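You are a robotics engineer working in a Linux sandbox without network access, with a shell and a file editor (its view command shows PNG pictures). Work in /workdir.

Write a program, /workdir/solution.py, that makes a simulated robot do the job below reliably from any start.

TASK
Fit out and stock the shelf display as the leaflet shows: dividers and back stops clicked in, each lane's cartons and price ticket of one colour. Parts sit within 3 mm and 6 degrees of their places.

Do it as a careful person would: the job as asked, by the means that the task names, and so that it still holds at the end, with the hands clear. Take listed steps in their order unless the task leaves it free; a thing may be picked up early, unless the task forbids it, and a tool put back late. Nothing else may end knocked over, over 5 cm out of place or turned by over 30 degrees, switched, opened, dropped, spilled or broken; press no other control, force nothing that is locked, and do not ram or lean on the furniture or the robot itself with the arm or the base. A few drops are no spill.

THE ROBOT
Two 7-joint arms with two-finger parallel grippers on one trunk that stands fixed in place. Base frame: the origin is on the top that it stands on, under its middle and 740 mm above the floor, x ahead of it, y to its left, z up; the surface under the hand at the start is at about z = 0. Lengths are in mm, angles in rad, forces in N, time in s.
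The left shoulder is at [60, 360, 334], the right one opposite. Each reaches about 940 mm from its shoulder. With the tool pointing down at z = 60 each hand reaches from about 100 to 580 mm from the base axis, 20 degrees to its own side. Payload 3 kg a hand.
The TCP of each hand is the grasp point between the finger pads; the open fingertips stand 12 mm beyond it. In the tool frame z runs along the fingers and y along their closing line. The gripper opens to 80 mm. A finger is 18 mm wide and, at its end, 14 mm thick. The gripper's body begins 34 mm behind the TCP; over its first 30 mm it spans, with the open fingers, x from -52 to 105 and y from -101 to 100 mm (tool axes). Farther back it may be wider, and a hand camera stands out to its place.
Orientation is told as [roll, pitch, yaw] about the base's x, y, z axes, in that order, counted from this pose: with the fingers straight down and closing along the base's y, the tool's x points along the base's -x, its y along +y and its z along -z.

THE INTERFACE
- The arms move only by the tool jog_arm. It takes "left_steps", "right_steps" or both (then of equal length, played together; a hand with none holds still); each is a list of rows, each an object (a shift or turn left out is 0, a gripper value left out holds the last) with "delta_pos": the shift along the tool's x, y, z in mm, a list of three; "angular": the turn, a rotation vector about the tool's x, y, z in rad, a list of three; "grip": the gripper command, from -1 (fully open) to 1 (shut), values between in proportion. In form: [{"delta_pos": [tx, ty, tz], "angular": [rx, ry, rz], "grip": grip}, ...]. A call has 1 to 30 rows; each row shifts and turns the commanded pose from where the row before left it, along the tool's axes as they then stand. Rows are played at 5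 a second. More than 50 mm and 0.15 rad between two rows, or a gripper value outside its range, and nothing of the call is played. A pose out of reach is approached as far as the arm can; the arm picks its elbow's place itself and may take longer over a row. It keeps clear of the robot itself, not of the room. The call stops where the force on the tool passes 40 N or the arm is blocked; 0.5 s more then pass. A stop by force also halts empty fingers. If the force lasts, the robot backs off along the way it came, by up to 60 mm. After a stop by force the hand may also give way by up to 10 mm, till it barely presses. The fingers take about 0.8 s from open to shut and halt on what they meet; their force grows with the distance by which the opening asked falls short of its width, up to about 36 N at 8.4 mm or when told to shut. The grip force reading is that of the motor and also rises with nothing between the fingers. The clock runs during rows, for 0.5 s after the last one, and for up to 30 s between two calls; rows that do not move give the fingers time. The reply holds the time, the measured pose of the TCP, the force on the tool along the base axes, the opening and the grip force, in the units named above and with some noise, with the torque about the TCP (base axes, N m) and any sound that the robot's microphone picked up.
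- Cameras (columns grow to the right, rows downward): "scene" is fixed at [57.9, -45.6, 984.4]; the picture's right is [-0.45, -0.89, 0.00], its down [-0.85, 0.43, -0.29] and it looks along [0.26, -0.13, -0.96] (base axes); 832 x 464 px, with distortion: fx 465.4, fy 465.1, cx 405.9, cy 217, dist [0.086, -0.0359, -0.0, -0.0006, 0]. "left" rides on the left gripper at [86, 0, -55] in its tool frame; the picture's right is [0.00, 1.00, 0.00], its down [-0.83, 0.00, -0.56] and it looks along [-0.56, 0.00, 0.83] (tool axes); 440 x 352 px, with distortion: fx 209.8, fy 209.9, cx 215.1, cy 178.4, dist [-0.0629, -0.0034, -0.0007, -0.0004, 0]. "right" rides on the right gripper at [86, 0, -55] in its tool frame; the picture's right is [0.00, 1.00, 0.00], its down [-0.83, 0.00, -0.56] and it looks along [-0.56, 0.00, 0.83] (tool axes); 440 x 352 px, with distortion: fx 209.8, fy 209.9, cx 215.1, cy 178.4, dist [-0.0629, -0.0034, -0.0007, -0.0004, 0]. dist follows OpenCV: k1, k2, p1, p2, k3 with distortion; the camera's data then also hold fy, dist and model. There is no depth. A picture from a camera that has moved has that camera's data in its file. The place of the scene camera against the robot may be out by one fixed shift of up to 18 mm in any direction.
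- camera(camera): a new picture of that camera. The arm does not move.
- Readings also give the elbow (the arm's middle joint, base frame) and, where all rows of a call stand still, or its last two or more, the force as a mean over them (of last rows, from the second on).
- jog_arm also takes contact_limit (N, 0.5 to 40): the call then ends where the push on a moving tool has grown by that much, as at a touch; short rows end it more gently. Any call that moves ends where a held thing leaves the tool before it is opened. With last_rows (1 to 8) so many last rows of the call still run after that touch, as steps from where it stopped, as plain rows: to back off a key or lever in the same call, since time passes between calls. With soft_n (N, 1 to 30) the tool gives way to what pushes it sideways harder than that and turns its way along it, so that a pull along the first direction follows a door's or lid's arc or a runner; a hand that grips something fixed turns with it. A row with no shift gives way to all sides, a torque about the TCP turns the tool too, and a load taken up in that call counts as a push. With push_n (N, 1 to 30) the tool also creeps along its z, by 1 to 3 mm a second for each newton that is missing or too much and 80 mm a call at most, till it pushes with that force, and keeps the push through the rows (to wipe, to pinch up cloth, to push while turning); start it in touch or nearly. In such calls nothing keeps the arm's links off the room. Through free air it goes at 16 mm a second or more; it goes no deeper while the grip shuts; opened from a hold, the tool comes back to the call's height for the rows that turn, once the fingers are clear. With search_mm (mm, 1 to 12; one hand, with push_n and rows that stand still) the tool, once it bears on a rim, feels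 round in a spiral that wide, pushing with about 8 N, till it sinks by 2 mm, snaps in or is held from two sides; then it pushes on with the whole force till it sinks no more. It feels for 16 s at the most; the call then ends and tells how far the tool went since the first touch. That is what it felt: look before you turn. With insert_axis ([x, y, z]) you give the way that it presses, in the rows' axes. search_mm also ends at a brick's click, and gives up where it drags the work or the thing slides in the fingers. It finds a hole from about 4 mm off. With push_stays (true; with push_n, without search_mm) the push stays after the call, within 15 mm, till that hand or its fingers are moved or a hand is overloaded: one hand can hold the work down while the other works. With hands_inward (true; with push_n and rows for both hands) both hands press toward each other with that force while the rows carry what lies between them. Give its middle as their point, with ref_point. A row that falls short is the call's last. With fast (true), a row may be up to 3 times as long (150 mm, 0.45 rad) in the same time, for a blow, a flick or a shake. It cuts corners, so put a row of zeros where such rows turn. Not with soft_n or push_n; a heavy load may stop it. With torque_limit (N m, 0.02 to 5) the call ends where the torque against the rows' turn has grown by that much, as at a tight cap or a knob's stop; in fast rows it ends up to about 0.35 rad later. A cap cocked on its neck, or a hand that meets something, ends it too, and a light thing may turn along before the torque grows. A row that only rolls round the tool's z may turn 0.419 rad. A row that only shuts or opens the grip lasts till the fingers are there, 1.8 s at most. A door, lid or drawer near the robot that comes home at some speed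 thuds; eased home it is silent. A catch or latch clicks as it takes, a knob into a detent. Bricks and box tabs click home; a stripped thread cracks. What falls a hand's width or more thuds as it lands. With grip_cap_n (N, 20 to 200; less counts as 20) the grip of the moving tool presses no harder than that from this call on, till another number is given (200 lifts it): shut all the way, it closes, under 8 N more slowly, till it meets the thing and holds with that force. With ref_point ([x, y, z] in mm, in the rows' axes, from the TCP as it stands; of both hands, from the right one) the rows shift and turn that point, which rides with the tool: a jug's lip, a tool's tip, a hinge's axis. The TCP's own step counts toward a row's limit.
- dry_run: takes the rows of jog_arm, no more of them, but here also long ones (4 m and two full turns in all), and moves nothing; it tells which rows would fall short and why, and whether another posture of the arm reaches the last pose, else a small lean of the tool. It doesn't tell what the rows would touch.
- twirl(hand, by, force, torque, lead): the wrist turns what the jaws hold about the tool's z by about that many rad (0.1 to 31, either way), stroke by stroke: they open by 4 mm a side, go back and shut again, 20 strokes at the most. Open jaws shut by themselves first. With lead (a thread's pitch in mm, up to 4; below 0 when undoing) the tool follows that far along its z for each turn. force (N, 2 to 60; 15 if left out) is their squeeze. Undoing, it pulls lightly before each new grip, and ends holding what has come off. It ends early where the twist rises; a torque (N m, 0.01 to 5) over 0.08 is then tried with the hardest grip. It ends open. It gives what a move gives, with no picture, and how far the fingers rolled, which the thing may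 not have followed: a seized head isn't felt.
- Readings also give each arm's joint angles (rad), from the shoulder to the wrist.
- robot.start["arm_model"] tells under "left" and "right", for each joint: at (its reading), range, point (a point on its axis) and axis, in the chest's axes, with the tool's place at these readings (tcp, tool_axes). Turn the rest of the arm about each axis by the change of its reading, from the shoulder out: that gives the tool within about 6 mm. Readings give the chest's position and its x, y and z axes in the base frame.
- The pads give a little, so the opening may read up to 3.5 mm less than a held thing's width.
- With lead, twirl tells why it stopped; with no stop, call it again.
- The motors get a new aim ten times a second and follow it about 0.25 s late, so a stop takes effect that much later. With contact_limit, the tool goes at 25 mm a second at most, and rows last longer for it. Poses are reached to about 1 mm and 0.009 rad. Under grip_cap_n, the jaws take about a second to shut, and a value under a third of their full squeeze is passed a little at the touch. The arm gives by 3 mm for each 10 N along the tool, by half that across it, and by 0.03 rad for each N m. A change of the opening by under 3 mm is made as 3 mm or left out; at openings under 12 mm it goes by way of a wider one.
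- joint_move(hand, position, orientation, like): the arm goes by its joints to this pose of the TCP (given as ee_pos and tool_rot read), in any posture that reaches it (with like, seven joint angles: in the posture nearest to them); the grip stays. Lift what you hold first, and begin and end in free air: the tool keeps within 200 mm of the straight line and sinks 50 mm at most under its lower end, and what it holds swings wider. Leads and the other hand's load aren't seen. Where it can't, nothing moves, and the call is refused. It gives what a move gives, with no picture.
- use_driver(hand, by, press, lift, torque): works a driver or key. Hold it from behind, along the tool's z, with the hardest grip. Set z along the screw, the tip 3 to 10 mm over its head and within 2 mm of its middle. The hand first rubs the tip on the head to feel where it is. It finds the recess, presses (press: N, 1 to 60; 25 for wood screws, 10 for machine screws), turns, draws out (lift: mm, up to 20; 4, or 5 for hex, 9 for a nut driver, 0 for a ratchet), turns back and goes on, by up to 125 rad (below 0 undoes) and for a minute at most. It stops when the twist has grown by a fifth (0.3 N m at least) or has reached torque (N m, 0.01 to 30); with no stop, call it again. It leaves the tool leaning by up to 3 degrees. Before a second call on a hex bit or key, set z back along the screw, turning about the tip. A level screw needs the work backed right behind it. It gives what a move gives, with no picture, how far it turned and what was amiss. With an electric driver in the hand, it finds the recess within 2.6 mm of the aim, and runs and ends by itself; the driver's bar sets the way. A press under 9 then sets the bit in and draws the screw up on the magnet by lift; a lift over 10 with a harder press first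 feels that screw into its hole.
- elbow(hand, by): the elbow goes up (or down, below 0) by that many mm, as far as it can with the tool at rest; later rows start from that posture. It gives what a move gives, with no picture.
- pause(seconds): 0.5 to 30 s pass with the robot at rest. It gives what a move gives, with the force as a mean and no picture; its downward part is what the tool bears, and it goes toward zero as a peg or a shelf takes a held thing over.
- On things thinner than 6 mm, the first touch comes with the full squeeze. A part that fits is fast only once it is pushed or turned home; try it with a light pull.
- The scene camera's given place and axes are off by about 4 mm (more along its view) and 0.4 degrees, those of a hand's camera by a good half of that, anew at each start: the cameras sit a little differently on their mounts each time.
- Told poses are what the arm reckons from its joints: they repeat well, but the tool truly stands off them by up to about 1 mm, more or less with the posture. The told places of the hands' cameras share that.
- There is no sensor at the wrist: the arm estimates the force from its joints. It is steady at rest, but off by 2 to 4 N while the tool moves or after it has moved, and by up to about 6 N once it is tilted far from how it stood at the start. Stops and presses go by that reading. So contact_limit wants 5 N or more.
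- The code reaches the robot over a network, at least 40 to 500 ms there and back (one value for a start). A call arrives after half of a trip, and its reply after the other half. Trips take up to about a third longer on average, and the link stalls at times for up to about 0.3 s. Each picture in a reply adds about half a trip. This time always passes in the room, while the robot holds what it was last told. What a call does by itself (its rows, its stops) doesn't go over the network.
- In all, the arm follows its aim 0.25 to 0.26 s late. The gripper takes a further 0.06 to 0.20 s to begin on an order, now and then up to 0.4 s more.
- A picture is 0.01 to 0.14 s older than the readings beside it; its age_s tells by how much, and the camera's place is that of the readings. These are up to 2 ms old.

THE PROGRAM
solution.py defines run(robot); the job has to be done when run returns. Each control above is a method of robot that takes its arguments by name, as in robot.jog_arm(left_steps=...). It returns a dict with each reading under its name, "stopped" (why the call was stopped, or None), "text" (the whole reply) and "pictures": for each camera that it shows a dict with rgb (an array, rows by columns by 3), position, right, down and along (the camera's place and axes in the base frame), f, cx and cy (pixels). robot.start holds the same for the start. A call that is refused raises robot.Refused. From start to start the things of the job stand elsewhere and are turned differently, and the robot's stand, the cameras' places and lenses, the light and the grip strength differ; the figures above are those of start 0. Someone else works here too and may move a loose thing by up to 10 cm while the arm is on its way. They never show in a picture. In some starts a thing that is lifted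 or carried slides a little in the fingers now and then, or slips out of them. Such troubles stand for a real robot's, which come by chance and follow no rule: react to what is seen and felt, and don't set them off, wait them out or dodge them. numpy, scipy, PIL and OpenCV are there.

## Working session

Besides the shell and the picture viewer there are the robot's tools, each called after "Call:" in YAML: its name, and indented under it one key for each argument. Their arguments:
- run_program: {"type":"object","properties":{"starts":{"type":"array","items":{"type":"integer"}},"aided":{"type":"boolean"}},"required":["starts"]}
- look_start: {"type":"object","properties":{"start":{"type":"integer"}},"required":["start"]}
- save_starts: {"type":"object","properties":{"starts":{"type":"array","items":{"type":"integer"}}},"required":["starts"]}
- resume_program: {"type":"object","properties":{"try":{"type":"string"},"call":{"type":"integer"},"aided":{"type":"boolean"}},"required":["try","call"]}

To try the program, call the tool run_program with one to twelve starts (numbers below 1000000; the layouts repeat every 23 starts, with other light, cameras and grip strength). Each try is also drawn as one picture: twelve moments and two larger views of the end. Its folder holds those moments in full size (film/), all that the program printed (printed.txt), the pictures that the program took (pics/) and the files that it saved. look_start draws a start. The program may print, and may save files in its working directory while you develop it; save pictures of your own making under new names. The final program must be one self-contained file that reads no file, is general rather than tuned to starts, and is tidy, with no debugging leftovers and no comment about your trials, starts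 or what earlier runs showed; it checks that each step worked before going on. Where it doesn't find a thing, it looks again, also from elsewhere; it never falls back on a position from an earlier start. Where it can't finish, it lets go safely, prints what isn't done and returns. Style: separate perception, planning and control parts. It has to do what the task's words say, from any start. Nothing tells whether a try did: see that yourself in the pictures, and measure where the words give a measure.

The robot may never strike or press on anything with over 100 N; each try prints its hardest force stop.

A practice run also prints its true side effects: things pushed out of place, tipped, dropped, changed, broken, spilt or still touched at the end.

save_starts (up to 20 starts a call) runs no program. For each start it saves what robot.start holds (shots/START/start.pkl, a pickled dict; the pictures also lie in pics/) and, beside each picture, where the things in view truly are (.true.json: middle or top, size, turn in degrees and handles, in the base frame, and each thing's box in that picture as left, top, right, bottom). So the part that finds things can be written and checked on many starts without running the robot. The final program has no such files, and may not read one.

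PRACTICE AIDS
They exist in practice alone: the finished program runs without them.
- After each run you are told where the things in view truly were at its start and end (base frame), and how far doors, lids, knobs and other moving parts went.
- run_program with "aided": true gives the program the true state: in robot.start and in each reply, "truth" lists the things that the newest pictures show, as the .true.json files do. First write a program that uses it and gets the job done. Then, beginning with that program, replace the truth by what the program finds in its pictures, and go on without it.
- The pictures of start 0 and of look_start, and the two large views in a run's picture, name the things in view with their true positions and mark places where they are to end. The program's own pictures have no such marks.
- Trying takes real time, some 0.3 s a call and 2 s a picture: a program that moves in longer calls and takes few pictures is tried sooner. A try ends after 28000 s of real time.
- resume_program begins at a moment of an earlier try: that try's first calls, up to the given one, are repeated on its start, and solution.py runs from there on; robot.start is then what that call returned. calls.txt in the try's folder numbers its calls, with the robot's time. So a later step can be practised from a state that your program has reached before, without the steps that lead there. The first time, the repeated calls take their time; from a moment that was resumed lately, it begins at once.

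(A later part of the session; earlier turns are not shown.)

```bash
cd /workdir; cat dev/load.py; cat dev/why.py; cat src/i_arms.py
```

```text
import glob,pickle,sys,time,json
_src=''.join(open(f).read() for f in sorted(glob.glob('/workdir/src/*.py')))
open('/tmp/_all.py','w').write(_src)
exec(compile(_src,'/tmp/_all.py','exec'))
np.set_printoptions(precision=2,suppress=True,linewidth=170)
def rundir(run): return glob.glob(f'/workdir/runs/{run:03d}_*')[0] if isinstance(run,int) else f'/workdir/runs/{run[0]:03d}_start{run[1]}'
def log(run): return pickle.load(open(rundir(run)+'/log.pkl','rb'))
def startof(run): return int(rundir(run).split('start')[-1].split('_')[0])
def shots(run):
    S=pickle.load(open(rundir(run)+'/shots.pkl','rb'))
    for s in S:
        if s['rgb'].ndim<3: s['rgb']=cv2.imdecode(s['rgb'],1)
    return S
def start(s): return pickle.load(open(f'/workdir/shots/{s}/start.pkl','rb'))
def toolof(rd,h): return pose(rd[h+'_ee_pos'],Rotation.from_euler('xyz',rd[h+'_tool_rot']).as_matrix()@TOOL_DOWN)
class _R: pass
def rigof(st):
    r=_R(); r.start=st; return Rig(r)
def viewsof(run,calib=True,S=None,ncal=10):
    S=shots(run) if S is None else S
    if isinstance(run,int) and run<10: g=rigof(start(startof(run)))
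    else: g=rigof({**S[0]['read'],'pictures':{'left':S[0],'right':S[1]}})
    V=[]
    for s in S:
        if s['cam']=='scene': continue
        g.reply=s['read']; v=g.view(s['cam'],s); v.truth=s['truth']; v.tag=s.get('tag'); v.call=s.get('call'); V.append(v)
    if calib:
        for h in HANDS:
            W=[v for v in V[:ncal] if v.hand==h and v.opening>60]
            if W: g.mount[h]=rough_mount(W[0],g.told_mount[h])
        g.mount=calibrate([v for v in V[:ncal] if v.opening>60],g.mount,[])
        for v in V: v.mount_at(g.mount[v.hand])
    return g,V
def save(ims,cols,name='/tmp/v.png'):
    ims=list(ims)
    H=max(i.shape[0] for i in ims);W=max(i.shape[1] for i in ims)
    ims=[np.pad(i,((0,H-i.shape[0]),(0,W-i.shape[1]),(0,0))) for i in ims]
    while len(ims)%cols: ims.append(np.zeros_like(ims[0]))
    cv2.imwrite(name,np.vstack([np.hstack(ims[i:i+cols]) for i in range(0,len(ims),cols)])[:,:,::-1])
def draw(v,trs=(),sc=3,crop=None,gain=1.3,text=None):
    im=cv2.resize((np.clip(v.rgb/255*gain,0,1)**.8*255).astype(np.uint8),None,fx=sc,fy=sc,interpolation=cv2.INTER_CUBIC)
    for t in trs:
        for p,m in zip(t.pixel,t.matched()):
            cv2.circle(im,tuple(np.round(((p+.5)*sc-.5)*16).astype(int)),16 if sc>1.5 else 8,(0,255,0) if m>.4 else (255,0,0),-1,cv2.LINE_AA,4)
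    if crop: im=im[int(max(crop[2],0)*sc):int(crop[3]*sc),int(max(crop[0],0)*sc):int(crop[1]*sc)]
    im=np.ascontiguousarray(im[::-1,::-1])
    if text is not None: cv2.putText(im,str(text),(4,16),0,.5,(255,255,0),1,cv2.LINE_AA)
    return im
def P(T): return None if T is None else np.array([*T[:3,3],np.degrees(yaw_of(T)),np.degrees(np.arccos(min(T[2,2],1)))]).round(1)
def D(T): return np.array([*T[:3,3],*np.degrees(rotvec_of(T[:3,:3]))]).round(2)
def layout(n):
    d=pickle.load(open(f'/workdir/dev/lay/{n}.pkl','rb')); W=Workplace(); K={k.name:k for k in (DIVIDER,STOP,FENCE,CARTON,TICKET,HEADER)}
    W.__dict__.update(d); W.base_home=W.base; W.parts=[Part(K[k],c,T) for k,c,T in d['parts']]; return W
KINDS={k.name:k for k in (DIVIDER,STOP,FENCE,CARTON,TICKET,HEADER)}
def states(run): return pickle.load(open(rundir(run)+'/states.pkl','rb'))
def placeof(state):
    W=Workplace(); d=dict(state['place'])
    for key in('parts','lost'): d[key]=[Part(KINDS[k],c,T,None if s is None else SEATS[s]) for k,c,T,s in d[key]]
    W.__dict__.update(d); return W
class Run:
    """lazy views of a traced run, by call number"""
    def __init__(s,run):
        s.S=pickle.load(open(rundir(run)+'/shots.pkl','rb')); s.st=states(run); s.by={x['call']:x for x in s.S[2:]}
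        a=[dict(x,rgb=cv2.imdecode(x['rgb'],1)) for x in s.S[:2]]
        s.rig=rigof({**a[0]['read'],'pictures':{'left':a[0],'right':a[1]}}); s.rig.mount=s.st[min(s.st)]['mount']; s.first=a
        s.trace=open(rundir(run)+'/trace.txt').read().split('\n')
    def view(s,call):
        x=s.by[call]; s.rig.reply=x['read']; v=s.rig.view(x['cam'],dict(x,rgb=cv2.imdecode(x['rgb'],1))); v.truth=x['truth']; v.call=call; return v
    def calls(s,a,b): return [c for c in s.by if a<=c<=b]
    def place(s,call): return placeof(s.st[max(k for k in s.st if k<=call)])
def truepose(t,kind): return pose(np.array(t['centre'])-kind.middle,rot_z(np.radians(t['yaw'])))
def overlay(v,part,where,others=Boxes(),**k):
    return draw(v,[Traces(v,part.edges.at(where),others+part.kind.boxes.at(where),3)],**k)
import collections
def why(W,p,where=None,seat=None,hands=HANDS,taking=True,top=6,grasps=None):
    s=Station(W,p,p.pose if where is None else where,seat=seat); rows=[]; cnt=collections.Counter()
    for g in grasps or GRASPS[p.kind]:
        T=s.where@g.tool
        if T[2,2]>-.45 or (seat and not g.firm): continue
        pal=PALM.at(T); gaps=[pal.gap(b) for b in (s.room,W.things([p]),FOOT_ROOM)]
        fg=finger_boxes(g.width+(5 if taking else 2.4)).at(T).gap(s.fine if taking else s.snug)
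        for h in hands:
            Q=postures(h,T,144); Q=Q[np.abs(Q[:,2])<1.6]; sp=s.spaces[h]
            ok=min(gaps)>2 and fg>taking
            if not len(Q): cnt[h,'noik',ok]+=1; continue
            c=sp.clearance(Q,True); k=c.argmax(); q=Q[k]
            pl=sphere_places(h,q); outer=(sp.link>=2)&(sp.link<7)
            rm=(sp.obstacles.distance(pl[outer])-sp.keep_off[outer]); i,j=np.unravel_index(rm.argmin(),rm.shape)
            acc=ok and s.least_cost(h,g,taking)<np.inf and s.access(h,g)
            cnt[h,'ACC' if acc else 'noway' if c[k]>8 and ok else 'arm' if c[k]<=8 else 'hand',ok]+=1
            rows.append((min(min(gaps)-2,fg-taking,c[k]-8)+100*bool(acc),f"{h[0]} w{g.width} tip{apply(g.tool,(0,0,12)).round(0)} z{g.tool[:3,2].round(2)} x{T[:2,0].round(1)} palm room/things/foot {np.round(gaps)} fing {fg:.1f} arm {c[k]:.0f} (L{sp.link[outer][i]} box{j} {rm.min():.0f}) q{q.round(1)} {acc and round(acc.cost,1)}"))
    print(P(s.where),{f'{k[0][0]}:{k[1]}{"" if k[2] else "-"}':v for k,v in cnt.items()})
    for r in sorted(rows,key=lambda r:-r[0])[:top]: print('  %.0f'%r[0],r[1])
def near(W,xy,kind): return min((p for p in W.parts if p.kind is kind),key=lambda p:np.linalg.norm(p.pose[:2,3]-xy))
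def built(n,steps,more=0):
    W=layout(n); d=base_drag(W)
    if d: W.base=d[1][-1]
    return W.filled([s for st in STEPS[:steps] for s in st]+STEPS[steps][:more])
def whyseat(W,seat,**k):
    p=W.candidates(seat)[0]; why(W,p,W.base@seat.pose,seat,taking=False,**k)


# =============================================================================
# CONTROL: moving through free space and looking round
# =============================================================================

SURVEY_HEIGHT = 410.0
LONGEST_HOP = 520.0


class NoWay(Setback):
    pass


class Arms:
    """Moves one arm at a time round what is known of the workplace."""

    def __init__(self, rig, place):
        self.rig, self.place = rig, place
        self.hold = None
        self.rng = np.random.default_rng(0)

    def load(self):
        """The boxes of the part that a hand holds."""
        return self.hold.boxes().at(self.rig.tool(self.hold.hand)) if self.hold else Boxes()

    def look(self, hand):
        """A picture in which a held part is blanked out."""
        return self.rig.look(hand).without(self.load().grown(1.0))

    def space(self, hand, height=TALLEST_PART, other=None):
        """The room for an arm that is to stay above a height."""
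        obstacles, load = self.place.room(height) + self.place.things(fine=False), None
        if self.hold and self.hold.hand == hand:
            load = spheres_round(self.hold.boxes())
        elif other is None:
            obstacles += self.load()
        return Space(hand, obstacles, self.rig.joints(other_hand(hand)) if other is None else other, load)

    def go(self, hand, joints):
        """Goes to a posture, keeping above the parts as far as the way's two ends allow."""
        space, ends = self.space(hand), np.array([self.rig.joints(hand), joints])
        lowest = (sphere_places(hand, ends, space.load)[..., 2] - space.radius)[:, space.link >= 2].min()
        way = self.space(hand, np.clip(lowest - 15, 0, TALLEST_PART)).way(*ends, self.rng)
        if way is None:
            raise NoWay(f"the {hand} arm finds no free way")
        for goal in way:
            start = self.rig.joints(hand)
            count = int(np.ceil(np.linalg.norm((goal - start) * JOINT_SWEEP) / LONGEST_HOP))
            for k in range(count):
                self._hop(hand, start + (goal - start) * (k + 1) / count)

    def _hop(self, hand, joints, halvings=2):
        """One move by the joints; if that is refused, shorter ones, and in the end rows of the tool."""
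        start = self.rig.joints(hand)
        if self.rig.hop(hand, joints):
            return
        if halvings:
            self._hop(hand, (start + joints) / 2, halvings - 1)
            self._hop(hand, joints, halvings - 1)
            return
        self.rig.jog(hand, *[tool_pose(hand, q) for q in np.linspace(start, joints, 5)[1:]], step=15)
        if np.linalg.norm((self.rig.joints(hand) - joints) * JOINT_SWEEP) > 150:
            raise NoWay(f"the {hand} arm does not reach a posture")

    def rise(self, hand, height):
        """Draws the hand straight up, as far as that is within easy reach."""
        tool, joints = self.rig.aim[hand], self.rig.joints(hand)
        for _ in range(int(np.ceil((height - tool[2, 3]) / 20))):
            joints, reached = follow(hand, joints, shifted(tool, 20 * Z))
            if not reached or limit_margin(joints) < 0.03:
                break
            tool = shifted(tool, 20 * Z)
        if tool is not self.rig.aim[hand]:
            self.rig.jog(hand, tool, step=20)

    def park(self, hand):
        if np.abs(self.rig.joints(hand) - PARKED).max() > 0.15:
            self.rise(hand, TALLEST_PART + 50)
            self.go(hand, PARKED)

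    def look_from(self, hands, cameras):
        """A picture from the first of the camera poses that one of the hands can take, or None."""
        spaces = [self.space(hand, other=PARKED) for hand in hands]
        for camera, space in itertools.product(cameras, spaces):
            hand = space.hand
            joints, cost = space.rated_postures([camera @ inverse(self.rig.mount[hand])], margin=15)
            if len(joints) and cost[0] < 4:
                self.park(other_hand(hand))
                self.rise(hand, TALLEST_PART + 50)
                effort = np.linalg.norm((joints - self.rig.joints(hand)) * JOINT_SWEEP, axis=1) / 1000
                with contextlib.suppress(NoWay):
                    self.go(hand, joints[np.argmin(cost + effort)])
                    return self.look(hand)
        return None

    def look_round(self, point, distance, headings, hands=None):
        """Pictures of a point from several sides."""
        hands = hands or nearest_hands(point[1])
        views = [self.look_from(hands, cameras_round(point, distance, heading)) for heading in headings]
        return [view for view in views if view]

    def sweep(self, columns):
        """Pictures of the bench from high up: along each column from the near side and from the far side."""
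        views = []
        for hand in HANDS:
            mine = [y for y in columns if nearest_hands(y)[0] == hand]
            for x, y, heading in [(250, y, 0.0) for y in mine] + [(540, y, np.pi) for y in mine[::-1]]:
                cameras = [camera_pose((x + shift, y, SURVEY_HEIGHT), heading + turn, 0.35)
                           for shift in (0, 50, -50) for turn in (0, 0.4, -0.4)]
                views.append(self.look_from([hand], cameras))
        return [view for view in views if view]


def nearest_hands(y):
    return HANDS if y > -60 else HANDS[::-1]
```

```bash
cd /workdir; cat dev/plan.py; cat > /tmp/a.py <<'E'
exec(open('/workdir/dev/load.py').read()); exec(open('/workdir/dev/why.py').read()); exec(open('/workdir/dev/plan.py').read())
ims=[planview(built(n,5)) for n in (7,18,22,17,20,12)]
save(ims,3)
E
python3 /tmp/a.py
```

```text
def planview(W,text='',sc=.5):
    im=np.full((int(900*sc),int(1250*sc),3),245,np.uint8)
    def px(p): return np.stack([(550-p[...,1])*sc,(780-p[...,0])*sc],-1)
    def put(B,col,fill=True):
        for c in B.corners():
            h=cv2.convexHull(px(c).round().astype(np.int32)); cv2.fillConvexPoly(im,h,col) if fill else cv2.polylines(im,[h],True,col,1)
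    put(W.room()[1:3],(120,120,120)); put(W.room()[3:],(200,200,200)); put(FOOT_ROOM,(210,210,255)); put(TRUNK[:1],(150,150,200))
    for h,T in W.holders(): put(h.boxes().at(T)[:1],(190,170,130))
    put(BASE_BOXES[:1].at(W.base),(160,160,160)); put(Boxes.spanning((-100,100,-90,-86,0,9)).at(W.base),(255,0,0))
    C={'blue':(40,80,220),'orange':(240,130,20),'green':(30,160,50),'white':(255,255,255),'purple':(150,40,170),'yellow':(230,210,0)}
    for p in W.parts: put(p.boxes(),C[p.colour]); put(p.boxes()[:1],(0,0,0),False)
    cv2.putText(im,str(text),(5,20),0,.7,(255,0,0),2); return im
```

View /tmp/v.png

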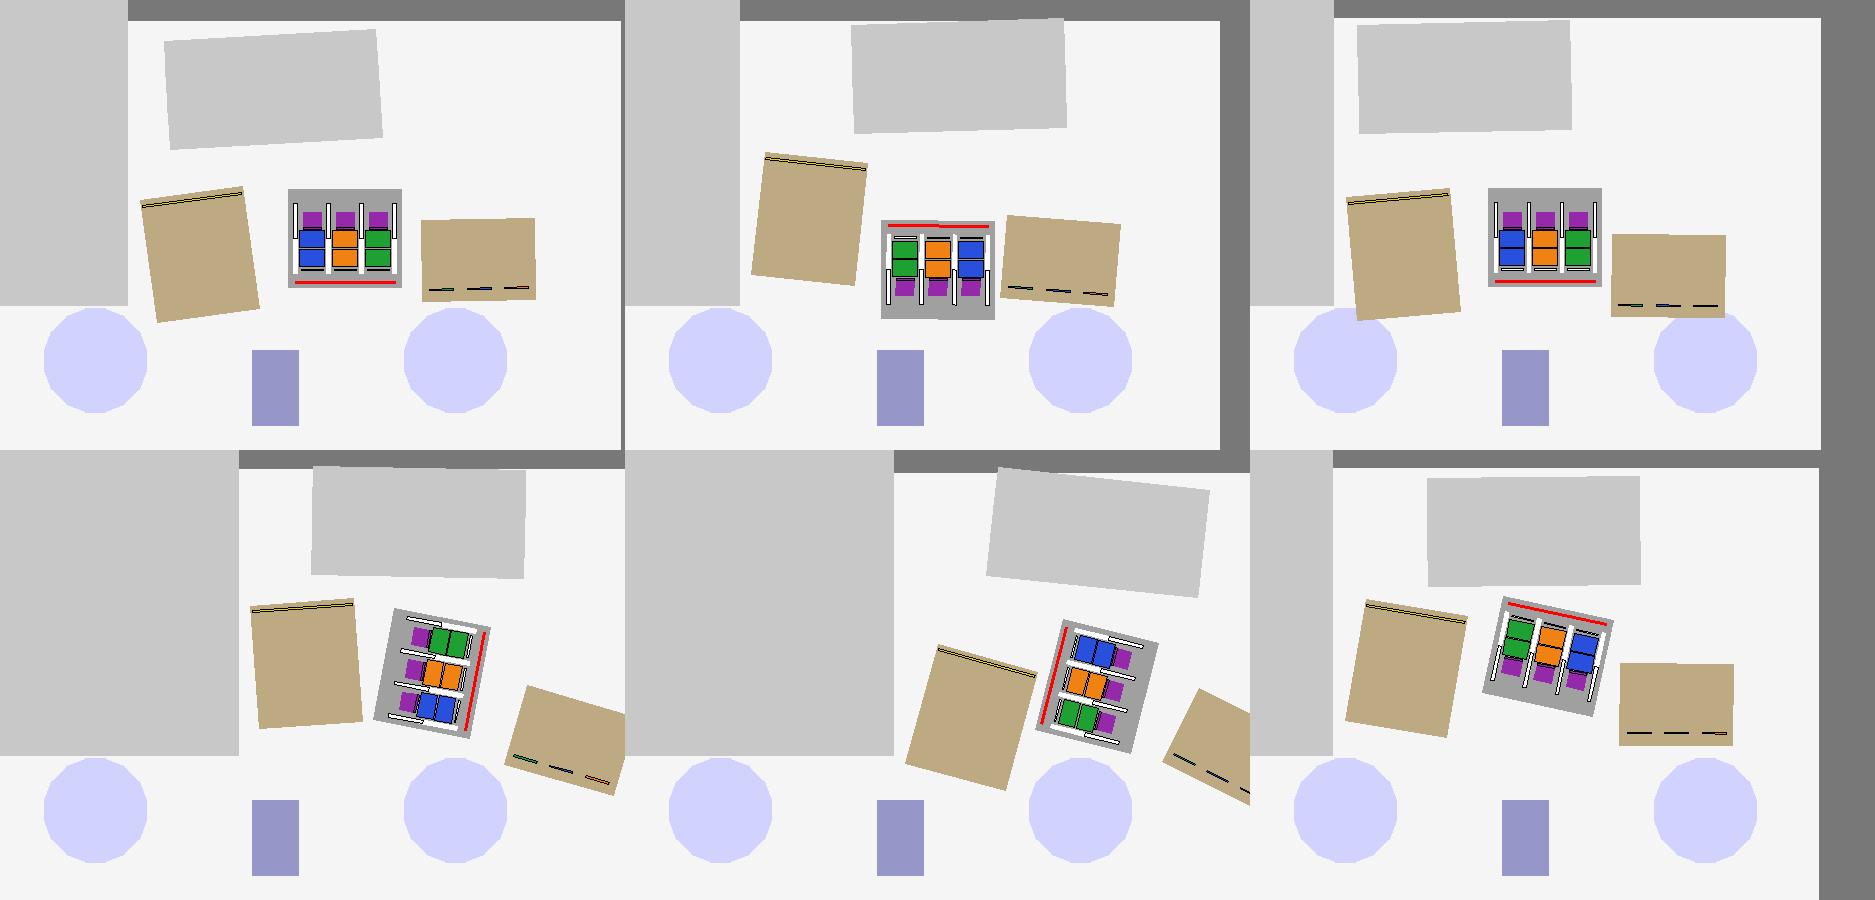

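```bash
cd /workdir; rm -rf /tmp/src_b4; cp -r src /tmp/src_b4; cat dev/sub.py; cat > /tmp/e.py <<'E'
exec(open('/workdir/dev/sub.py').read())
s=open('/workdir/src/d_models.py').read()
a=s.index('# Pairs of socket walls by which'); b=s.index('@dataclass(eq=False)\nclass Seat')
s=s[:a]+'''
@dataclass(eq=False)
class Board:
    """A flat thing that parts stand on; its plate is the first of its boxes.

    `stands` are the kinds and poses of the parts that come in its clips, and `handles` those of pairs of walls by which
    it can be gripped. It may be slid by `leeway` mm from where it stood."""
    name: str
    boxes: Boxes
    stands: list
    handles: list = ()
    leeway: float = 0.0

    def __post_init__(self):
        self.plate, self.height = self.boxes[:1], 2 * self.boxes.half[0, 2]


def holder_boxes(plate, clips):
    return Boxes.spanning((*plate, 0, BOARD), *[(*clip, BOARD, BOARD + CLIP_HEIGHT) for clip in clips])


def handles(name, size, spots, floor, yaw=0.0):
    kind = Kind(name, size, 0, ("dark",))
    return [(kind, flat_pose(x, y, yaw, floor)) for x, y in spots]


BASE_EDGES, BASE_BOXES = base_model()
BASE_BULK = Boxes.spanning((-113, 113, -98, 98, 0, PLATE + 10), (-105, 105, 80, 92, 0, PLATE + 21))
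BASE = Board("base", BASE_BOXES, [],
             handles("header's slot", (18, 11, 21), [(x, HEADER_ROW) for x in LANES], PLATE)
             + handles("stop's seat", (18, 43, 6), [(x, STOP_ROW - 7) for x in LANES], PLATE, QUARTER)
             + handles("front slots", (18, 34, 7), [(x, (FENCE_ROW + TICKET_ROW) / 2) for x in LANES], PLATE), 85.0)
RACK_COLUMNS, TRAY_COLUMNS = (-69, -23, 23, 69), (-75, 0, 75)
RACK = Board("rack", holder_boxes((-103, 103, -80, 166), [(x - 10, x + 10, 149, 161) for x in (-74, 74)]
                                  + [(x - 7, x + 7, y - 8, y + 8) for x in RACK_COLUMNS for y in (-52, 52)]),
             [(DIVIDER, pose((x, 0, BOARD))) for x in RACK_COLUMNS] + [(HEADER, pose((0, 155, BOARD)))])
TRAY_CLIPS = [(x, y) for y in (0, -48) for x in TRAY_COLUMNS]
TRAY = Board("tray", holder_boxes((-113, 113, -70, 93), [(x - 13, x + 13, y - 5, y + 5) for x, y in TRAY_CLIPS]),
             [(TICKET if y else FENCE, pose((x, y, BOARD))) for x, y in TRAY_CLIPS],
             handles("tray's clip", (18, 10, CLIP_HEIGHT), TRAY_CLIPS, BOARD), 43.0)
TRAY_STOPS = [pose((x, 66, BOARD)) for x in TRAY_COLUMNS]
LEAFLET_SHEET = pose(turn=rot_x(np.pi / 3))
LEAFLET_PLAN = (61.5, 140.5, 13, 81.5)
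LEAFLET_EDGES, LEAFLET_BOXES = leaflet_model()


'''+s[b:]
open('/workdir/src/d_models.py','w').write(s)

sub('e_finding.py','''def holder_model(holder):
    edges = Edges.joined(kind.edges[kind.colours[0]].at(where) for kind, where in holder.poses() if kind is not TICKET)
    return edges, Boxes.joined([holder.boxes()] + [kind.boxes.at(where) for kind, where in holder.poses()
                                                   if kind is not FENCE])


def find_holder(holder, guesses, views):
    fits = [fit(*holder_model(holder), guess, views, (6, 6, 0.06)) for guess in guesses]
''','''def holder_model(holder):
    """The edges and boxes of a holder that is still full."""
    edges = Edges.joined(kind.edges[kind.colours[0]].at(where) for kind, where in holder.stands if kind is not TICKET)
    return edges, Boxes.joined([holder.boxes] + [kind.boxes.at(where) for kind, where in holder.stands if kind is not FENCE])


def find_holder(model, guesses, views):
    fits = [fit(*model, guess, views, (6, 6, 0.06)) for guess in guesses]
''')

sub('e_workplace.py','''        self.leaflet = self.lanes = self.base = self.base_home = self.rack = self.tray = None
        self.parts, self.lost = [], []

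    def holders(self):
        return [(holder, where) for holder, where in ((RACK, self.rack), (TRAY, self.tray)) if where is not None]
''','''        self.leaflet = self.lanes = None
        self.boards, self.homes = {}, {}  # their poses now, and before the robot slid them
        self.parts, self.lost = [], []

    @property
    def base(self):
        return self.boards[BASE]
''','''        boxes = Boxes.joined([holder.boxes().at(where) for holder, where in self.holders()] + [BASE_BOXES.at(self.base)])
        return boxes.corners()[..., 1].max() + 25
''','''        return max(board.plate.at(where).corners()[..., 1].max() for board, where in self.boards.items()) + 25
''','''        known = all(thing is not None for thing in (self.leaflet, self.base, self.rack))
''','''        known = self.leaflet is not None and BASE in self.boards and RACK in self.boards
''','''        """The base, the holders and the parts."""
        fixed = [holder.boxes().at(where) for holder, where in self.holders()]
        if self.base is not None:
            fixed.append((BASE_BOXES if fine else BASE_BULK).at(self.base))
        return Boxes.joined(fixed + [part.boxes() for part in self.parts if part not in without])
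''','''        """The boards and the parts."""
        boards = [(BASE_BULK if board is BASE and not fine else board.boxes).at(where)
                  for board, where in self.boards.items() if board not in without]
        return Boxes.joined(boards + [part.boxes() for part in self.parts if part not in without])
''','''    def on_base(self):
        return [part for part in self.parts if part.seat or self.floor_at(part.middle()) == PLATE]

    def move_base(self, where):
        """Notes a new pose of the base, and of the parts that ride on it."""
        where = flat_pose(*where[:2, 3], yaw_of(where))
        for part in self.on_base():
            part.pose = where @ inverse(self.base) @ part.pose
        self.base = where
''','''    def board_under(self, point):
        return next((board for board, where in self.boards.items()
                     if board.plate.at(where).distance((point[0], point[1], 1.0))[0] <= 0), None)

    def riders(self, board):
        return [part for part in self.parts if self.board_under(part.middle()) is board]

    def fixtures(self, board):
        """The parts that sit fast on a board: clicked into the base, or upright in a holder's clips."""
        if board is BASE:
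            return [part for part in self.parts if part.seat and part.kind.clicks]
        return [part for part in self.riders(board) if part.kind not in (STOP, CARTON) and is_upright(part.pose)]

    def model(self, board):
        """The edges and boxes of a board with its fixtures."""
        fixed = [(part, inverse(self.boards[board]) @ part.pose) for part in self.fixtures(board)]
        return (Edges.joined([BASE_EDGES] * (board is BASE) + [part.edges.at(where) for part, where in fixed]),
                Boxes.joined([board.boxes] + [part.kind.boxes.at(where) for part, where in fixed]))

    def move(self, board, where):
        """Notes a new pose of a board, and of the parts that ride on it."""
        where = flat_pose(*where[:2, 3], yaw_of(where))
        for part in self.riders(board):
            part.pose = where @ inverse(self.boards[board]) @ part.pose
        self.boards[board] = where
''','''    def without(self, parts, base=False):
        other = copy.copy(self)
        other.parts, other.base = [part for part in self.parts if part not in parts], None if base else self.base
        return other

    def filled(self, seats):
        """The workplace as it will be once these seats are filled."""
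        later = self
        for seat in seats:
            later = later.without(later.candidates(seat)[:1])
            later.parts.append(Part(seat.kind, seat.colour(self.lanes), self.base @ seat.pose, seat))
        return later
''','''    def without(self, parts):
        other = copy.copy(self)
        other.parts = [part for part in self.parts if part not in parts]
        return other

    def after_move(self, board, where):
        other = copy.copy(self)
        other.parts, other.boards = [copy.copy(part) for part in self.parts], dict(self.boards)
        other.move(board, where)
        return other
''','''        boards = [(holder.boxes(), where) for holder, where in self.holders()] + [(BASE_BOXES, self.base)]
        for boxes, where in boards:
            if where is not None and boxes[:1].at(where).distance((point[0], point[1], 1.0))[0] <= 0:
                return 2 * boxes.half[0, 2]
        return 0.0
''','''        board = self.board_under(point)
        return board.height if board else 0.0

    def holder_height(self, point):
        """The same for a thing that stands on a holder, wherever that may be."""
        return None if self.floor_at(point) is None else BOARD
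''','''        def on_board(point):
            return None if self.floor_at(point) is None else BOARD

        self.base = self.base_home = find_base(views)
        self.leaflet, self.lanes = find_leaflet(views)
        headers = find_loose(views, HEADER, "yellow", HEADER.rests[:1], on_board, Boxes())[:2]
        self.rack = find_holder(RACK, [where @ like @ inverse(RACK.poses()[-1][1]) for _, where in headers
                                       for like in HEADER.likenesses], views)
        stops = find_loose(views, STOP, "purple", STOP.rests[:1], on_board, Boxes())[:3]
        self.tray = find_holder(TRAY, [where @ inverse(stand) for _, where in stops for stand in TRAY_STOPS], views)
        self.parts = [Part(kind, kind.colours[0], where @ stand)
                      for holder, where in self.holders() for kind, stand in holder.poses()]
''','''        self.leaflet, self.lanes = find_leaflet(views)
        headers = find_loose(views, HEADER, "yellow", HEADER.rests[:1], self.holder_height, Boxes())[:2]
        racks = [where @ like @ inverse(RACK.stands[-1][1]) for _, where in headers for like in HEADER.likenesses]
        stops = find_loose(views, STOP, "purple", STOP.rests[:1], self.holder_height, Boxes())[:3]
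        trays = [where @ inverse(stand) for _, where in stops for stand in TRAY_STOPS]
        poses = {BASE: find_base(views), RACK: find_holder(holder_model(RACK), racks, views),
                 TRAY: find_holder(holder_model(TRAY), trays, views)}
        self.boards = {board: where for board, where in poses.items() if where is not None}
        self.homes = dict(self.boards)
        self.parts = [Part(kind, kind.colours[0], where @ stand)
                      for board, where in self.boards.items() for kind, stand in board.stands]
''','''        missing = [name for name in ("leaflet", "base", "rack", "tray") if getattr(self, name) is None]
''','''        missing = ["leaflet"] * (self.leaflet is None) + [board.name for board in poses if board not in self.boards]
''','''        return ([(BASE_EDGES[::2], self.base)] + [(holder_model(holder)[0], where) for holder, where in self.holders()]
''','''        return ([(BASE_EDGES[::2] if board is BASE else holder_model(board)[0], where) for board, where in self.boards.items()]
''')

sub('e_zwatch.py','''    def locate_base(self, views, doubt):
        """The base's pose as these pictures give it, its height included; None if they show that it is not there."""
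        place = self.place
        fixed = [part for part in place.parts if part.seat and part.kind.clicks]
        edges = Edges.joined([BASE_EDGES] + [part.edges.at(part.seat.pose) for part in fixed])
        body = Boxes.joined([BASE_BOXES] + [part.kind.boxes.at(part.seat.pose) for part in fixed])
        others = Boxes.joined(part.boxes() for part in place.parts if part not in fixed)
        near, far = (fit(edges, body, place.base, views, (by, by, by / 120, 0.8), LEVEL_MOVES, others) for by in (1.5, doubt))
        found = far if far.match > 1.15 * near.match else near
        if found.seen < 2 * ENOUGH_EDGES:
            return place.base
        if found.match < 0.3:
            return None
        place.move_base(found.pose)
        return found.pose
''','''    def locate_board(self, board, views, doubt):
        """A board's pose as these pictures give it, its height included; None if they show that it is not there."""
        place, where, fixed = self.place, self.place.boards[board], self.place.fixtures(board)
        if board is not BASE and not fixed:
            return where
        model, others = place.model(board), place.things([board] + fixed)
        near, far = (fit(*model, where, views, (by, by, by / 120, 0.8), LEVEL_MOVES, others) for by in (1.5, doubt))
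        found = far if far.match > 1.15 * near.match else near
        if found.seen < 2 * ENOUGH_EDGES:
            return where
        if found.match < 0.3:
            return None
        place.move(board, found.pose)
        return found.pose

    def _find_board(self, board, views):
        """Looks all over for a board that someone has moved; a holder is known by the coloured parts in its clips."""
        place, before = self.place, self.place.boards[board]
        if board is BASE:
            return find_base(views)
        guesses = [where @ like @ inverse(part.pose) @ before for part in place.fixtures(board) if part.colour != "white"
                   for _, where in find_loose(views, part.kind, part.colour, part.kind.rests[:1], place.holder_height, Boxes())
                   for like in part.kind.likenesses]
        return find_holder(place.model(board), [guess for guess in guesses
                                                if np.all(np.array(apart(before, guess)) < (150, 1.5))], views)
''','''        if self.locate_base(views, 8.0) is None:
            where = find_base(views)
            if where is not None:
                place.move_base(where)
                place.base_home = place.base
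''','''        for board, before in list(place.boards.items()):
            if self.locate_board(board, views, 8.0) is None and (where := self._find_board(board, views)) is not None:
                place.move(board, where)
                place.homes[board] = place.boards[board] @ inverse(before) @ place.homes[board]
''','finds the base and the parts there anew','finds the boards and the parts there anew')

sub('g_grasps.py','''    """The tool's pose in a part's frame, and the part's width there. Only a firm grasp puts a part into its seat."""
    tool: np.ndarray
    width: float
''','''    """The tool's pose in a part's frame, the part's width there, and its `span` if it stands askew between the pads.

    Only a firm grasp puts a part into its seat."""
    tool: np.ndarray
    width: float
    span: float
''','''            found.append(Grasp(pose(turn=rot_z(skew)) @ tool, width, cost + abs(lean) + 25 / held, firm))
''','''            tool = pose(turn=rot_z(skew)) @ tool
            span = 2 * np.abs(kind.boxes.at(inverse(tool)).corners()[..., 1]).max() if skew else width
            found.append(Grasp(tool, width, span, cost + abs(lean) + 25 / held, firm))
''','''            + [grasp for skew in both_ways(0.2, 0.4) for grasp in
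               pinches(kind, Y, 34, [(x, 0, 62) for x in (-12, 12)], both_ways(15, 45), 2.5, skew=skew, firm=False)])
''','''            + [grasp for skew in both_ways(0.3, 0.6) for grasp in
               pinches(kind, Y, 34, [(x, 0, 58) for x in (-8, 0, 8)], both_ways(30, 50, 60), 3.0, skew=skew, firm=False)]
            + [grasp for skew in both_ways(np.arctan2(50, 34)) for grasp in
               pinches(kind, Y, 34, [(0, 0, 56)], both_ways(15, 30, 45, 60), 3.0, skew=skew, firm=False)])
''','''          **{kind: pinches(kind, Y, kind.size[1], [(0, 0, max(1.5, kind.size[2] - 14))], [0]) for kind, _ in HANDLES}}
''','''          **{kind: pinches(kind, Y, kind.size[1], [(0, 0, max(1.5, kind.size[2] - 14))], [0])
             for kind, _ in BASE.handles + TRAY.handles}}
''','''        self.on_base = inverse(place.base) @ where if abs(where[2, 3] - PLATE) < 0.01 else None
''','''        self.board = place.board_under(apply(where, part.kind.middle))
        self.on_board = inverse(place.boards[self.board]) @ where if self.board else None
''','''opening = min(grasp.width + 2 * play + 24 * (not grasp.firm and self.part.kind is CARTON), FULL_OPENING)''',
'''opening = min(grasp.span + 2 * play, FULL_OPENING)''',
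'''        if opening < grasp.width + 2 * TAKING_PLAY * taking:''','''        if opening < grasp.span + 2 * TAKING_PLAY * taking:''')

sub('g_routes.py','''Grasp(inverse(self.pose), self.grasp.width, self.grasp.cost, self.grasp.firm)''','''replace(self.grasp, tool=inverse(self.pose))''',
'''for holder, where in place.holders()
             for held, stand in holder.poses() if''','''for board, where in place.boards.items()
             for held, stand in board.stands if''')

s=open('/workdir/src/g_tasks.py').read()
a=s.index('def early_carry')
s=s[:a]+'''def crampedness(place, board, where):
    """By how many mm the work on a board at this pose would stand too near to an arm's foot for an easy reach."""
    if board is BASE:
        spots = [(where @ seat.pose, 230 if seat.pose[1, 3] < -30 else 205) for seat in place.open_seats(SEATS)]
    else:
        spots = [(where @ inverse(place.boards[board]) @ part.pose, 180) for part in place.fixtures(board)]
    return np.linalg.norm([max(needed - np.linalg.norm(spot[:2, 3] - SHOULDER[hand][:2]), 0)
                           for spot, needed in spots for hand in HANDS])


def dragged(board, where, point, shift, steps=10):
    """The poses that a board slides through when one of its points is drawn along a straight line."""
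    poses, radius = [where], FRICTION_LEVER * np.linalg.norm(board.plate.half[0, :2])
    for _ in range(steps):
        lever = poses[-1][:3, :3] @ (point - board.plate.centre[0]) * (1, 1, 0)
        turn = np.cross(lever, shift / steps) / (radius ** 2 + lever @ lever)
        poses.append(moved(poses[-1], np.concatenate([shift / steps, turn]), apply(poses[-1], point)))
    return poses


def board_drag(place, board):
    """A grasp on a board, and the poses through which to slide it clear of an arm's foot; None if that won't help."""
    start = place.boards[board]
    limit = crampedness(place, board, start) - WORTH_A_DRAG
    if limit < 0:
        return None
    around = place.room()[1:] + place.things([board] + place.riders(board))
    room = min(board.plate.at(start).gap(around), 6.0) - 0.5
    grips = [Station(place, Part(kind, kind.colours[0], start @ spot), start @ spot) for kind, spot in board.handles]
    options = []
    for grip in (grip for grip in grips if best_access(grip, True, 4.0)):
        for heading, length in itertools.product(np.arange(24) * np.pi / 12, range(20, int(board.leeway) + 20, 7)):
            poses = dragged(board, start, grip.on_board[:3, 3], length * rot_z(heading) @ X)
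            distance, angle = apart(place.homes[board], poses[-1])
            if distance < board.leeway and angle < WIDEST_TURN:
                effort = 0.1 * length + 20 * angle + 0.5 * max(distance - SHORT_DRAG, 0)
                options.append((crampedness(place, board, poses[-1]) + effort, grip, poses))
    for cost, grip, poses in sorted(options, key=lambda option: option[0]):
        if cost < limit and min(board.plate.at(where).gap(around) for where in poses[2::2]) > room:
            end = Station(place.after_move(board, poses[-1]), grip.part, poses[-1] @ grip.on_board)
            carry = best_carry(place, grip, [end], 6.0)
            if carry:
                return carry, poses
    return None


def next_drag(place):
    return next(filter(None, (board_drag(place, board) for board in place.boards if board.handles)), None)
'''
open('/workdir/src/g_tasks.py','w').write(s)
sub('g_tasks.py','''LONGEST_DRAG, WIDEST_TURN = 42.0, 0.35  # the base stays well within 5 cm and 30 degrees of how it stood
WORTH_A_DRAG = 15.0
DRAG_RADIUS = 106.0  # the mean lever of the base's friction on the bench
''','''SHORT_DRAG, WIDEST_TURN = 43.0, 0.35  # a board stays well within 5 cm and 30 degrees of how it stood, if it can
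WORTH_A_DRAG = 15.0
FRICTION_LEVER = 0.71  # the mean lever of a plate's friction on the bench, as a share of half its diagonal
''','target.where if target.on_base is None else place.base @ target.on_base','place.boards[target.board] @ target.on_board if target.board else target.where')

sub('k_handler.py','''        held = squared(inverse(self.rig.tool(take.hand)) @ part.pose, take.grasp)
''','''        held = inverse(self.rig.tool(take.hand)) @ part.pose
        if self.rig.opening(take.hand) < take.grasp.width + 2.5:
            held = squared(held, take.grasp)
''','''        """Slides the base through the poses."""
        def locate(views, doubt):
            return self._locate_base(views[-1], doubt) @ carry.source.on_base

        hand, start = carry.take.hand, poses[0]
''','''        """Slides a board through the poses."""
        def locate(views, doubt):
            return self._locate_board(board, views[-1], doubt) @ carry.source.on_board

        hand, board, start = carry.take.hand, carry.source.board, poses[0]
''','self.place.move_base(self.rig.tool(hand) @ inverse(grip))','self.place.move(board, self.rig.tool(hand) @ inverse(grip))',
'self._locate_base(self.arms.look(hand), 8.0)','self._locate_board(board, self.arms.look(hand), 8.0)',
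'''    def _locate_base(self, view, doubt):
        where = self.watch.locate_base([view], doubt)
        if where is None:
            raise Setback("the base is not seen where it was", self.place.base[:3, 3])
''','''    def _locate_board(self, board, view, doubt):
        where = self.watch.locate_board(board, [view], doubt)
        if where is None:
            raise Setback(f"the {board.name} is not seen where it was", self.place.boards[board][:3, 3])
''','where = station.where if station.on_base is None else self._locate_base(view, doubt) @ station.on_base',
'where = self._locate_board(station.board, view, doubt) @ station.on_board if station.board else station.where',
'self.rig.opening(hand) < grasp.width + 2.5\n','self.rig.opening(hand) < grasp.span + 2.5\n',
'''        self.rig.set_fingers(hold.hand, hold.grasp.width + 2 * TAKING_PLAY)
        self._drop_hold''','''        self.rig.set_fingers(hold.hand, hold.grasp.span + 2 * TAKING_PLAY)
        self._drop_hold''','''            self.rig.set_fingers(hold.hand, hold.grasp.width + 2 * TAKING_PLAY)
            self.arms.hold = None''','''            self.rig.set_fingers(hold.hand, hold.grasp.span + 2 * TAKING_PLAY)
            self.arms.hold = None''','hand_boxes(hold.grasp.width) + hold.boxes()','hand_boxes(hold.grasp.span) + hold.boxes()')

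sub('l_job.py','''            for k, step in enumerate(STEPS):
                self.fill(step, [seat for later in STEPS[k + 1:] for seat in later])
''','''            for step in STEPS:
                self.fill(step)
''','''    def fill(self, step, later_seats):
        place, setbacks, rescuing = self.place, 0, True
''','''    def fill(self, step):
        place, setbacks, may_drag = self.place, 0, True
''','''            elif self.drags < MOST_DRAGS and (drag := base_drag(place)):
''','''            elif may_drag and self.drags < MOST_DRAGS and (drag := next_drag(place)):
''','''            else:
                carry = rescuing and early_carry(place, seats, later_seats)
                rescuing = bool(carry)
                carry = carry or next_carry(place, seats)
                if carry is None:
                    return
                done = self.attempt(self.handler.carry, carry)
''','''            elif carry := next_carry(place, seats):
                done = self.attempt(self.handler.carry, carry)
                may_drag = not done
            else:
                return
''','MOST_DRAGS = 4','MOST_DRAGS = 6')
E
python3 /tmp/e.py; sed -n 1,30p src/a_geometry.py; grep -n "class Boxes" -A45 src/a_geometry.py; grep -n "def joined" -A6 src/c_edges.py; grep -n "def is_upright" -A3 src/*.py; grep -n "SHOULDER =" -A2 src/*.py
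```

```text
def sub(p,*pairs):
    p='/workdir/src/'+p if '/' not in p else p
    s=open(p).read()
    for a,b in zip(pairs[::2],pairs[1::2]):
        assert s.count(a)==1,(p,a,s.count(a))
        s=s.replace(a,b)
    open(p,'w').write(s)
import contextlib
import copy
import functools
import heapq
import itertools
from collections import Counter
from dataclasses import dataclass, field

import cv2
import numpy as np
from scipy.spatial.transform import Rotation

# =============================================================================
# GEOMETRY  (mm, rad; a pose is a 4 x 4 matrix)
# =============================================================================

X, Y, Z = np.eye(3)
TOOL_DOWN = np.diag([-1.0, 1.0, -1.0])


def _plane_turn(angle, i, j):
    angle = np.asarray(angle, float)
    turn = np.zeros(angle.shape + (3, 3))
    turn[..., i, i] = turn[..., j, j] = np.cos(angle)
    turn[..., j, i] = np.sin(angle)
    turn[..., i, j] = -np.sin(angle)
    turn[..., 3 - i - j, 3 - i - j] = 1.0
    return turn


127:class Boxes:
128-    """A set of oriented boxes."""
129-
130-    def __init__(self, middle=(), half=(), axes=None):
131-        self.middle = np.array(middle, float).reshape(-1, 3)
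132-        self.half = np.array(half, float).reshape(-1, 3)
133-        self.axes = np.tile(np.eye(3), (len(self.middle), 1, 1)) if axes is None else np.array(axes, float)
134-
135-    @staticmethod
136-    def spanning(*spans):
137-        """Boxes along the axes, each given as (x0, x1, y0, y1, z0, z1)."""
138-        spans = np.array(spans, float).reshape(-1, 3, 2)
139-        return Boxes(spans.mean(2), np.abs(spans[:, :, 1] - spans[:, :, 0]) / 2)
140-
141-    @staticmethod
142-    def joined(sets):
143-        sets = [Boxes()] + list(sets)
144-        return Boxes(*(np.concatenate([getattr(s, key) for s in sets]) for key in ("middle", "half", "axes")))
145-
146-    def __len__(self):
147-        return len(self.middle)
148-
149-    def __add__(self, other):
150-        return Boxes.joined([self, other])
151-
152-    def __getitem__(self, which):
153-        return Boxes(self.middle[which], self.half[which], self.axes[which].reshape(-1, 3, 3))
154-
155-    def at(self, where):
156-        return Boxes(apply(where, self.middle), self.half, where[:3, :3] @ self.axes)
157-
158-    def grown(self, by):
159-        return Boxes(self.middle, self.half + by, self.axes)
160-
161-    def corners(self):
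162-        return (self.middle[:, None] + np.einsum("kij,kcj->kci", self.axes, self.half[:, None] * CORNER_SIGNS))
163-
164-    def skin(self, step):
165-        """Points spread over the boxes' faces, and for each its outward normal times the area that it stands for."""
166-        points, areas = [], []
167-        for middle, half, axes in zip(self.middle, self.half, self.axes):
168-            counts = np.ceil(2 * half / step)
169-            ticks = [((np.arange(n) + 0.5) * 2 / n - 1) * h for n, h in zip(counts, half)]
170-            for k, side in itertools.product(range(3), (-1, 1)):
171-                face = grid_of(*ticks[:k], [side * half[k]], *ticks[k + 1:])
172-                points.append(middle + face @ axes.T)
52:    def joined(sets):
53-        sets = list(sets)
54-        return Edges(*(np.concatenate([getattr(s, key) for s in sets]) for key in Edges.FIELDS))
55-
56-    def __len__(self):
57-        return len(self.point)
58-
src/a_geometry.py:86:def is_upright(a):
src/a_geometry.py-87-    return a[2, 2] > 0.9
src/a_geometry.py-88-
src/a_geometry.py-89-
src/b_robot.py:8:SHOULDER = {"left": np.array([60.0, 360.0, 334.0]), "right": np.array([60.0, -360.0, 334.0])}
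src/b_robot.py-9-JOINT_SIGN = {"left": np.array([-1.0, 1, -1, 1, -1, 1, -1]), "right": np.ones(7)}
src/b_robot.py-10-MIRROR = {"left": np.array([1.0, -1, 1]), "right": np.ones(3)}
```

```bash
cd /workdir; sed -i 's/board.plate.centre\[0\]/board.plate.middle[0]/' src/g_tasks.py; sed -i 's/^from dataclasses import dataclass, field$/from dataclasses import dataclass, field, replace/' src/a_geometry.py
sed -i 's/^def handles(name/def wall_pairs(name/; s/ handles("/ wall_pairs("/' src/d_models.py
cat > /tmp/e.py <<'E'
exec(open('/workdir/dev/sub.py').read())
sub('dev/load.py','''    W.__dict__.update(d); W.base_home=W.base; W.parts=[Part(K[k],c,T) for k,c,T in d['parts']]; return W
''','''    W.__dict__.update(_boards(d)); W.parts=[Part(K[k],c,T) for k,c,T in d['parts']]; return W
def _boards(d):
    d=dict(d); B={b.name:b for b in (BASE,RACK,TRAY)}
    if 'boards' in d:
        for k in ('boards','homes'): d[k]={B[n]:T for n,T in d[k].items()}
    else:
        d['boards']={b:d.pop(n) for n,b in B.items()}; d['homes']=dict(d['boards']); d.pop('base_home',None)
    return d
def filled(W,seats):
    for seat in seats:
        W=W.without(W.candidates(seat)[:1]); W.parts.append(Part(seat.kind,seat.colour(W.lanes),W.base@seat.pose,seat))
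    return W
''',"W=Workplace(); d=dict(state['place'])","W=Workplace(); d=_boards(state['place'])")
sub('dev/trace.py',"    _STATES[j.rig","    for key in('boards','homes'): d[key]={b.name:T for b,T in d[key].items()}\n    _STATES[j.rig",
"_wrap(Watch,'locate_base',before=lambda s,*a:s.place.base,after=lambda s,m,r,*a:note('  base',","_wrap(Watch,'_find_board',after=lambda s,m,r,b,*a:note('  FIND',b.name,None if r is None else _P(r),_LAST[0]))\n_wrap(Watch,'locate_board',before=lambda s,b,*a:s.place.boards[b],after=lambda s,m,r,b,*a:note('  '+b.name,",
"    job.place.__dict__.update(d)","    for key in('boards','homes'): d[key]={b:d[key][b.name] for b in (BASE,RACK,TRAY)}\n    job.place.__dict__.update(d)")
sub('dev/plan.py',"for h,T in W.holders(): put(h.boxes().at(T)[:1],(190,170,130))","for h,T in W.boards.items(): put(h.plate.at(T),(190,170,130))")
sub('dev/why.py','''    W=layout(n); d=base_drag(W)
    if d: W.base=d[1][-1]
    return W.filled([s for st in STEPS[:steps] for s in st]+STEPS[steps][:more])''','''    W=layout(n)
    for k in range(steps+1):
        while d:=next_drag(W): W.move(d[0].source.board,d[1][-1])
        W=filled(W,STEPS[k][:more if k==steps else 9])
    return W''')
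sub('dev/feas.py','''    d=base_drag(W)
    if d: out.append(f"DRAG {crampedness(W.base):.0f}>{crampedness(d[1][-1]):.0f} {d[0].source.part.name[:6]} {D(inverse(W.base)@d[1][-1])[[0,1,5]].round()}"); W.base=d[1][-1]
''','','''        for _ in range(4):
            c=early_carry(W,step,[s for st in STEPS[k+1:] for s in st])
            if not c: break
            out.append('[early '+desc(c)+']'); do(c); N+=1
''','''        while d:=next_drag(W):
            b=d[0].source.board; T=W.boards[b]; out.append(f"DRAG{k} {b.name} {crampedness(W,b,T):.0f}>{crampedness(W,b,d[1][-1]):.0f} {(d[1][-1]-T)[:2,3].round()} {np.degrees(apart(T,d[1][-1])[1]):.0f}"); W.move(b,d[1][-1])
''','W=W.filled(seats)','W=filled(W,seats)')
E
python3 /tmp/e.py; export OMP_NUM_THREADS=1; (python3 dev/feas.py 0 7 18 22 17 20 6 12 0 > /tmp/f0 2>&1 &  python3 dev/feas.py 1 7 18 22 17 20 6 12 0 > /tmp/f1 2>&1; wait); cat /tmp/f0 /tmp/f1
```

```text
7 35s N21 [b4r<30/<30] b1rl<15/ [c2r/] b3lr/ f6l<8/<8 f5r<30/<30 t7l<22/<22 t8r<58/*<58 FAIL ticket[np.float64(66.0)]
22 10s N22 [b4l/] DRAG4 tray 85>53 [ 38. -13.] 17 [t4l_<15/<15] t10l<30/*<30
20 51s N19 DRAG0 base 148>79 [23. 11.] 13 DRAG0 base 79>53 [ 9. -6.] 5 FAIL divider[np.float64(99.0)] f7r<15/F*<15 [c2r*/] c7r<15/F*<15 t6r*_<4/<4 t9r<4/*_<4 FAIL ticket[np.float64(66.0)]
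12 9s N22 b3lr/ [c7r*<60/<60] t5l<30/<30 [t4l*<14/<14]
18 14s N21 f7r<30/<30 DRAG4 tray 55>27 [ 30. -24.] 14 c6r<8/<8 [t2l/]
17 34s N20 DRAG0 base 137>1 [74. 18.] 1 c5r<15/<15
6 18s N20 DRAG2 tray 20>0 [20.  0.] 0 [c9r*<60/<60] t7r<58/*<58 FAIL ticket[np.float64(66.0)]
0 14s N21 [c2r<45/<45] b4rl*_/ f5r<30/<30 f6r<30/<30
```

```bash
cd /workdir; cat > /tmp/a.py <<'E'
exec(open('/workdir/dev/load.py').read()); exec(open('/workdir/dev/why.py').read()); exec(open('/workdir/dev/plan.py').read())
ims=[]
for n in (7,6):
    W=built(n,5,1); seat=STEPS[5][1]; p=W.candidates(seat)[0]
    print(n,[round(crampedness(W,b,T)) for b,T in W.boards.items()]); why(W,p,top=3); whyseat(W,seat,top=3); ims.append(planview(W))
ims.append(planview(layout(20)))
save(ims,3)
E
OMP_NUM_THREADS=1 python3 /tmp/a.py
```

```text
7 [10, 0, 35]
[ 202.  -332.4    8.   -88.7    0. ] {'l:hand-': 75, 'r:hand-': 70, 'l:arm-': 117, 'r:arm-': 33, 'r:noik-': 91, 'l:noik-': 2}
  -1 l w48 tip[ 0.  0. 22.] z[ 0.   -0.24 -0.97] x[1. 0.] palm room/things/foot [30.  2.  1.] fing 13.3 arm 48 (L4 box29 80) q[ 0.5  1.6  1.4  1.4 -1.4  1.3 -1.3] False
  -1 r w48 tip[ 0.  0. 22.] z[ 0.   -0.24 -0.97] x[1. 0.] palm room/things/foot [30.  2.  1.] fing 13.3 arm 71 (L6 box59 91) q[-0.4  0.4  0.8  2.8  2.4 -0.3  1. ] False
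  -1 l w48 tip[ 0.  0. 16.] z[ 0.   -0.24 -0.97] x[1. 0.] palm room/things/foot [30.  1.  1.] fing 13.3 arm 46 (L6 box62 90) q[ 0.5  1.5  1.2  1.4 -1.2  1.2 -1.4] False
[ 216.7 -205.3    7.   -90.     0. ] {'l:hand-': 143, 'r:hand-': 165, 'l:ACC': 11, 'r:ACC': 9, 'l:arm-': 40, 'r:arm-': 17, 'r:noik-': 1, 'r:noway': 2}
  105 l w48 tip[ 0.  4. 22.] z[ 0.    0.14 -0.99] x[1. 0.] palm room/things/foot [30.  8.  9.] fing 5.1 arm 33 (L3 box66 61) q[ 1.6  0.6 -0.3  2.1  0.   0.4 -1.8] 1.3
  105 r w48 tip[ 0.  4. 22.] z[ 0.    0.14 -0.99] x[1. 0.] palm room/things/foot [30.  8.  9.] fing 5.1 arm 72 (L6 box62 80) q[ 1.2  0.2 -0.5  2.8 -2.7 -0.   0.3] 4.7
  105 l w48 tip[ 0. -4. 22.] z[ 0.    0.07 -1.  ] x[1. 0.] palm room/things/foot [30.  7.  9.] fing 13.0 arm 41 (L5 box66 77) q[ 1.4  0.6 -0.1  2.1 -0.   0.5 -1.8] 1.1
6 [10, 0, 0]
[ 239.4 -315.3    8.   -87.5    0. ] {'l:hand-': 136, 'r:hand-': 131, 'r:noik-': 62, 'l:arm-': 56, 'r:arm-': 1, 'l:noik-': 2}
  -1 l w48 tip[ 0. -4. 17.] z[ 0.    0.14 -0.99] x[1. 0.] palm room/things/foot [30.  1.  7.] fing 13.5 arm 29 (L6 box62 98) q[ 0.8  1.   0.7  1.5 -0.9  0.9 -1.2] False
  -1 r w48 tip[ 0. -4. 17.] z[ 0.    0.14 -0.99] x[1. 0.] palm room/things/foot [30.  1.  7.] fing 13.5 arm 32 (L6 box62 98) q[-0.1  0.2  0.2  2.9 -2.8  0.1 -0.3] False
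  -1 l w48 tip[ 0. -4. 22.] z[ 0.    0.14 -0.99] x[1. 0.] palm room/things/foot [30.  1.  8.] fing 13.7 arm 28 (L6 box62 102) q[ 0.8  1.   0.7  1.5 -0.9  0.9 -1.2] False
[ 217.9 -206.4    7.   -90.1    0. ] {'l:hand-': 140, 'r:hand-': 165, 'l:ACC': 11, 'r:ACC': 9, 'l:arm-': 43, 'r:arm-': 18, 'r:noway': 2}
  105 l w48 tip[ 0.  4. 22.] z[ 0.    0.14 -0.99] x[ 1. -0.] palm room/things/foot [30.  8.  9.] fing 5.1 arm 34 (L6 box62 80) q[ 0.6  0.8  0.7  2.  -1.   0.7 -1.2] 1.3
  105 r w48 tip[ 0.  4. 22.] z[ 0.    0.14 -0.99] x[ 1. -0.] palm room/things/foot [30.  8.  9.] fing 5.1 arm 72 (L6 box62 80) q[ 1.2  0.2 -0.5  2.8 -2.8 -0.   0.4] 4.7
  105 l w48 tip[ 0. -4. 22.] z[ 0.    0.07 -1.  ] x[ 1. -0.] palm room/things/foot [30.  7. 10.] fing 13.0 arm 42 (L5 box66 78) q[ 1.4  0.6 -0.1  2.1 -0.   0.5 -1.8] 1.1
```

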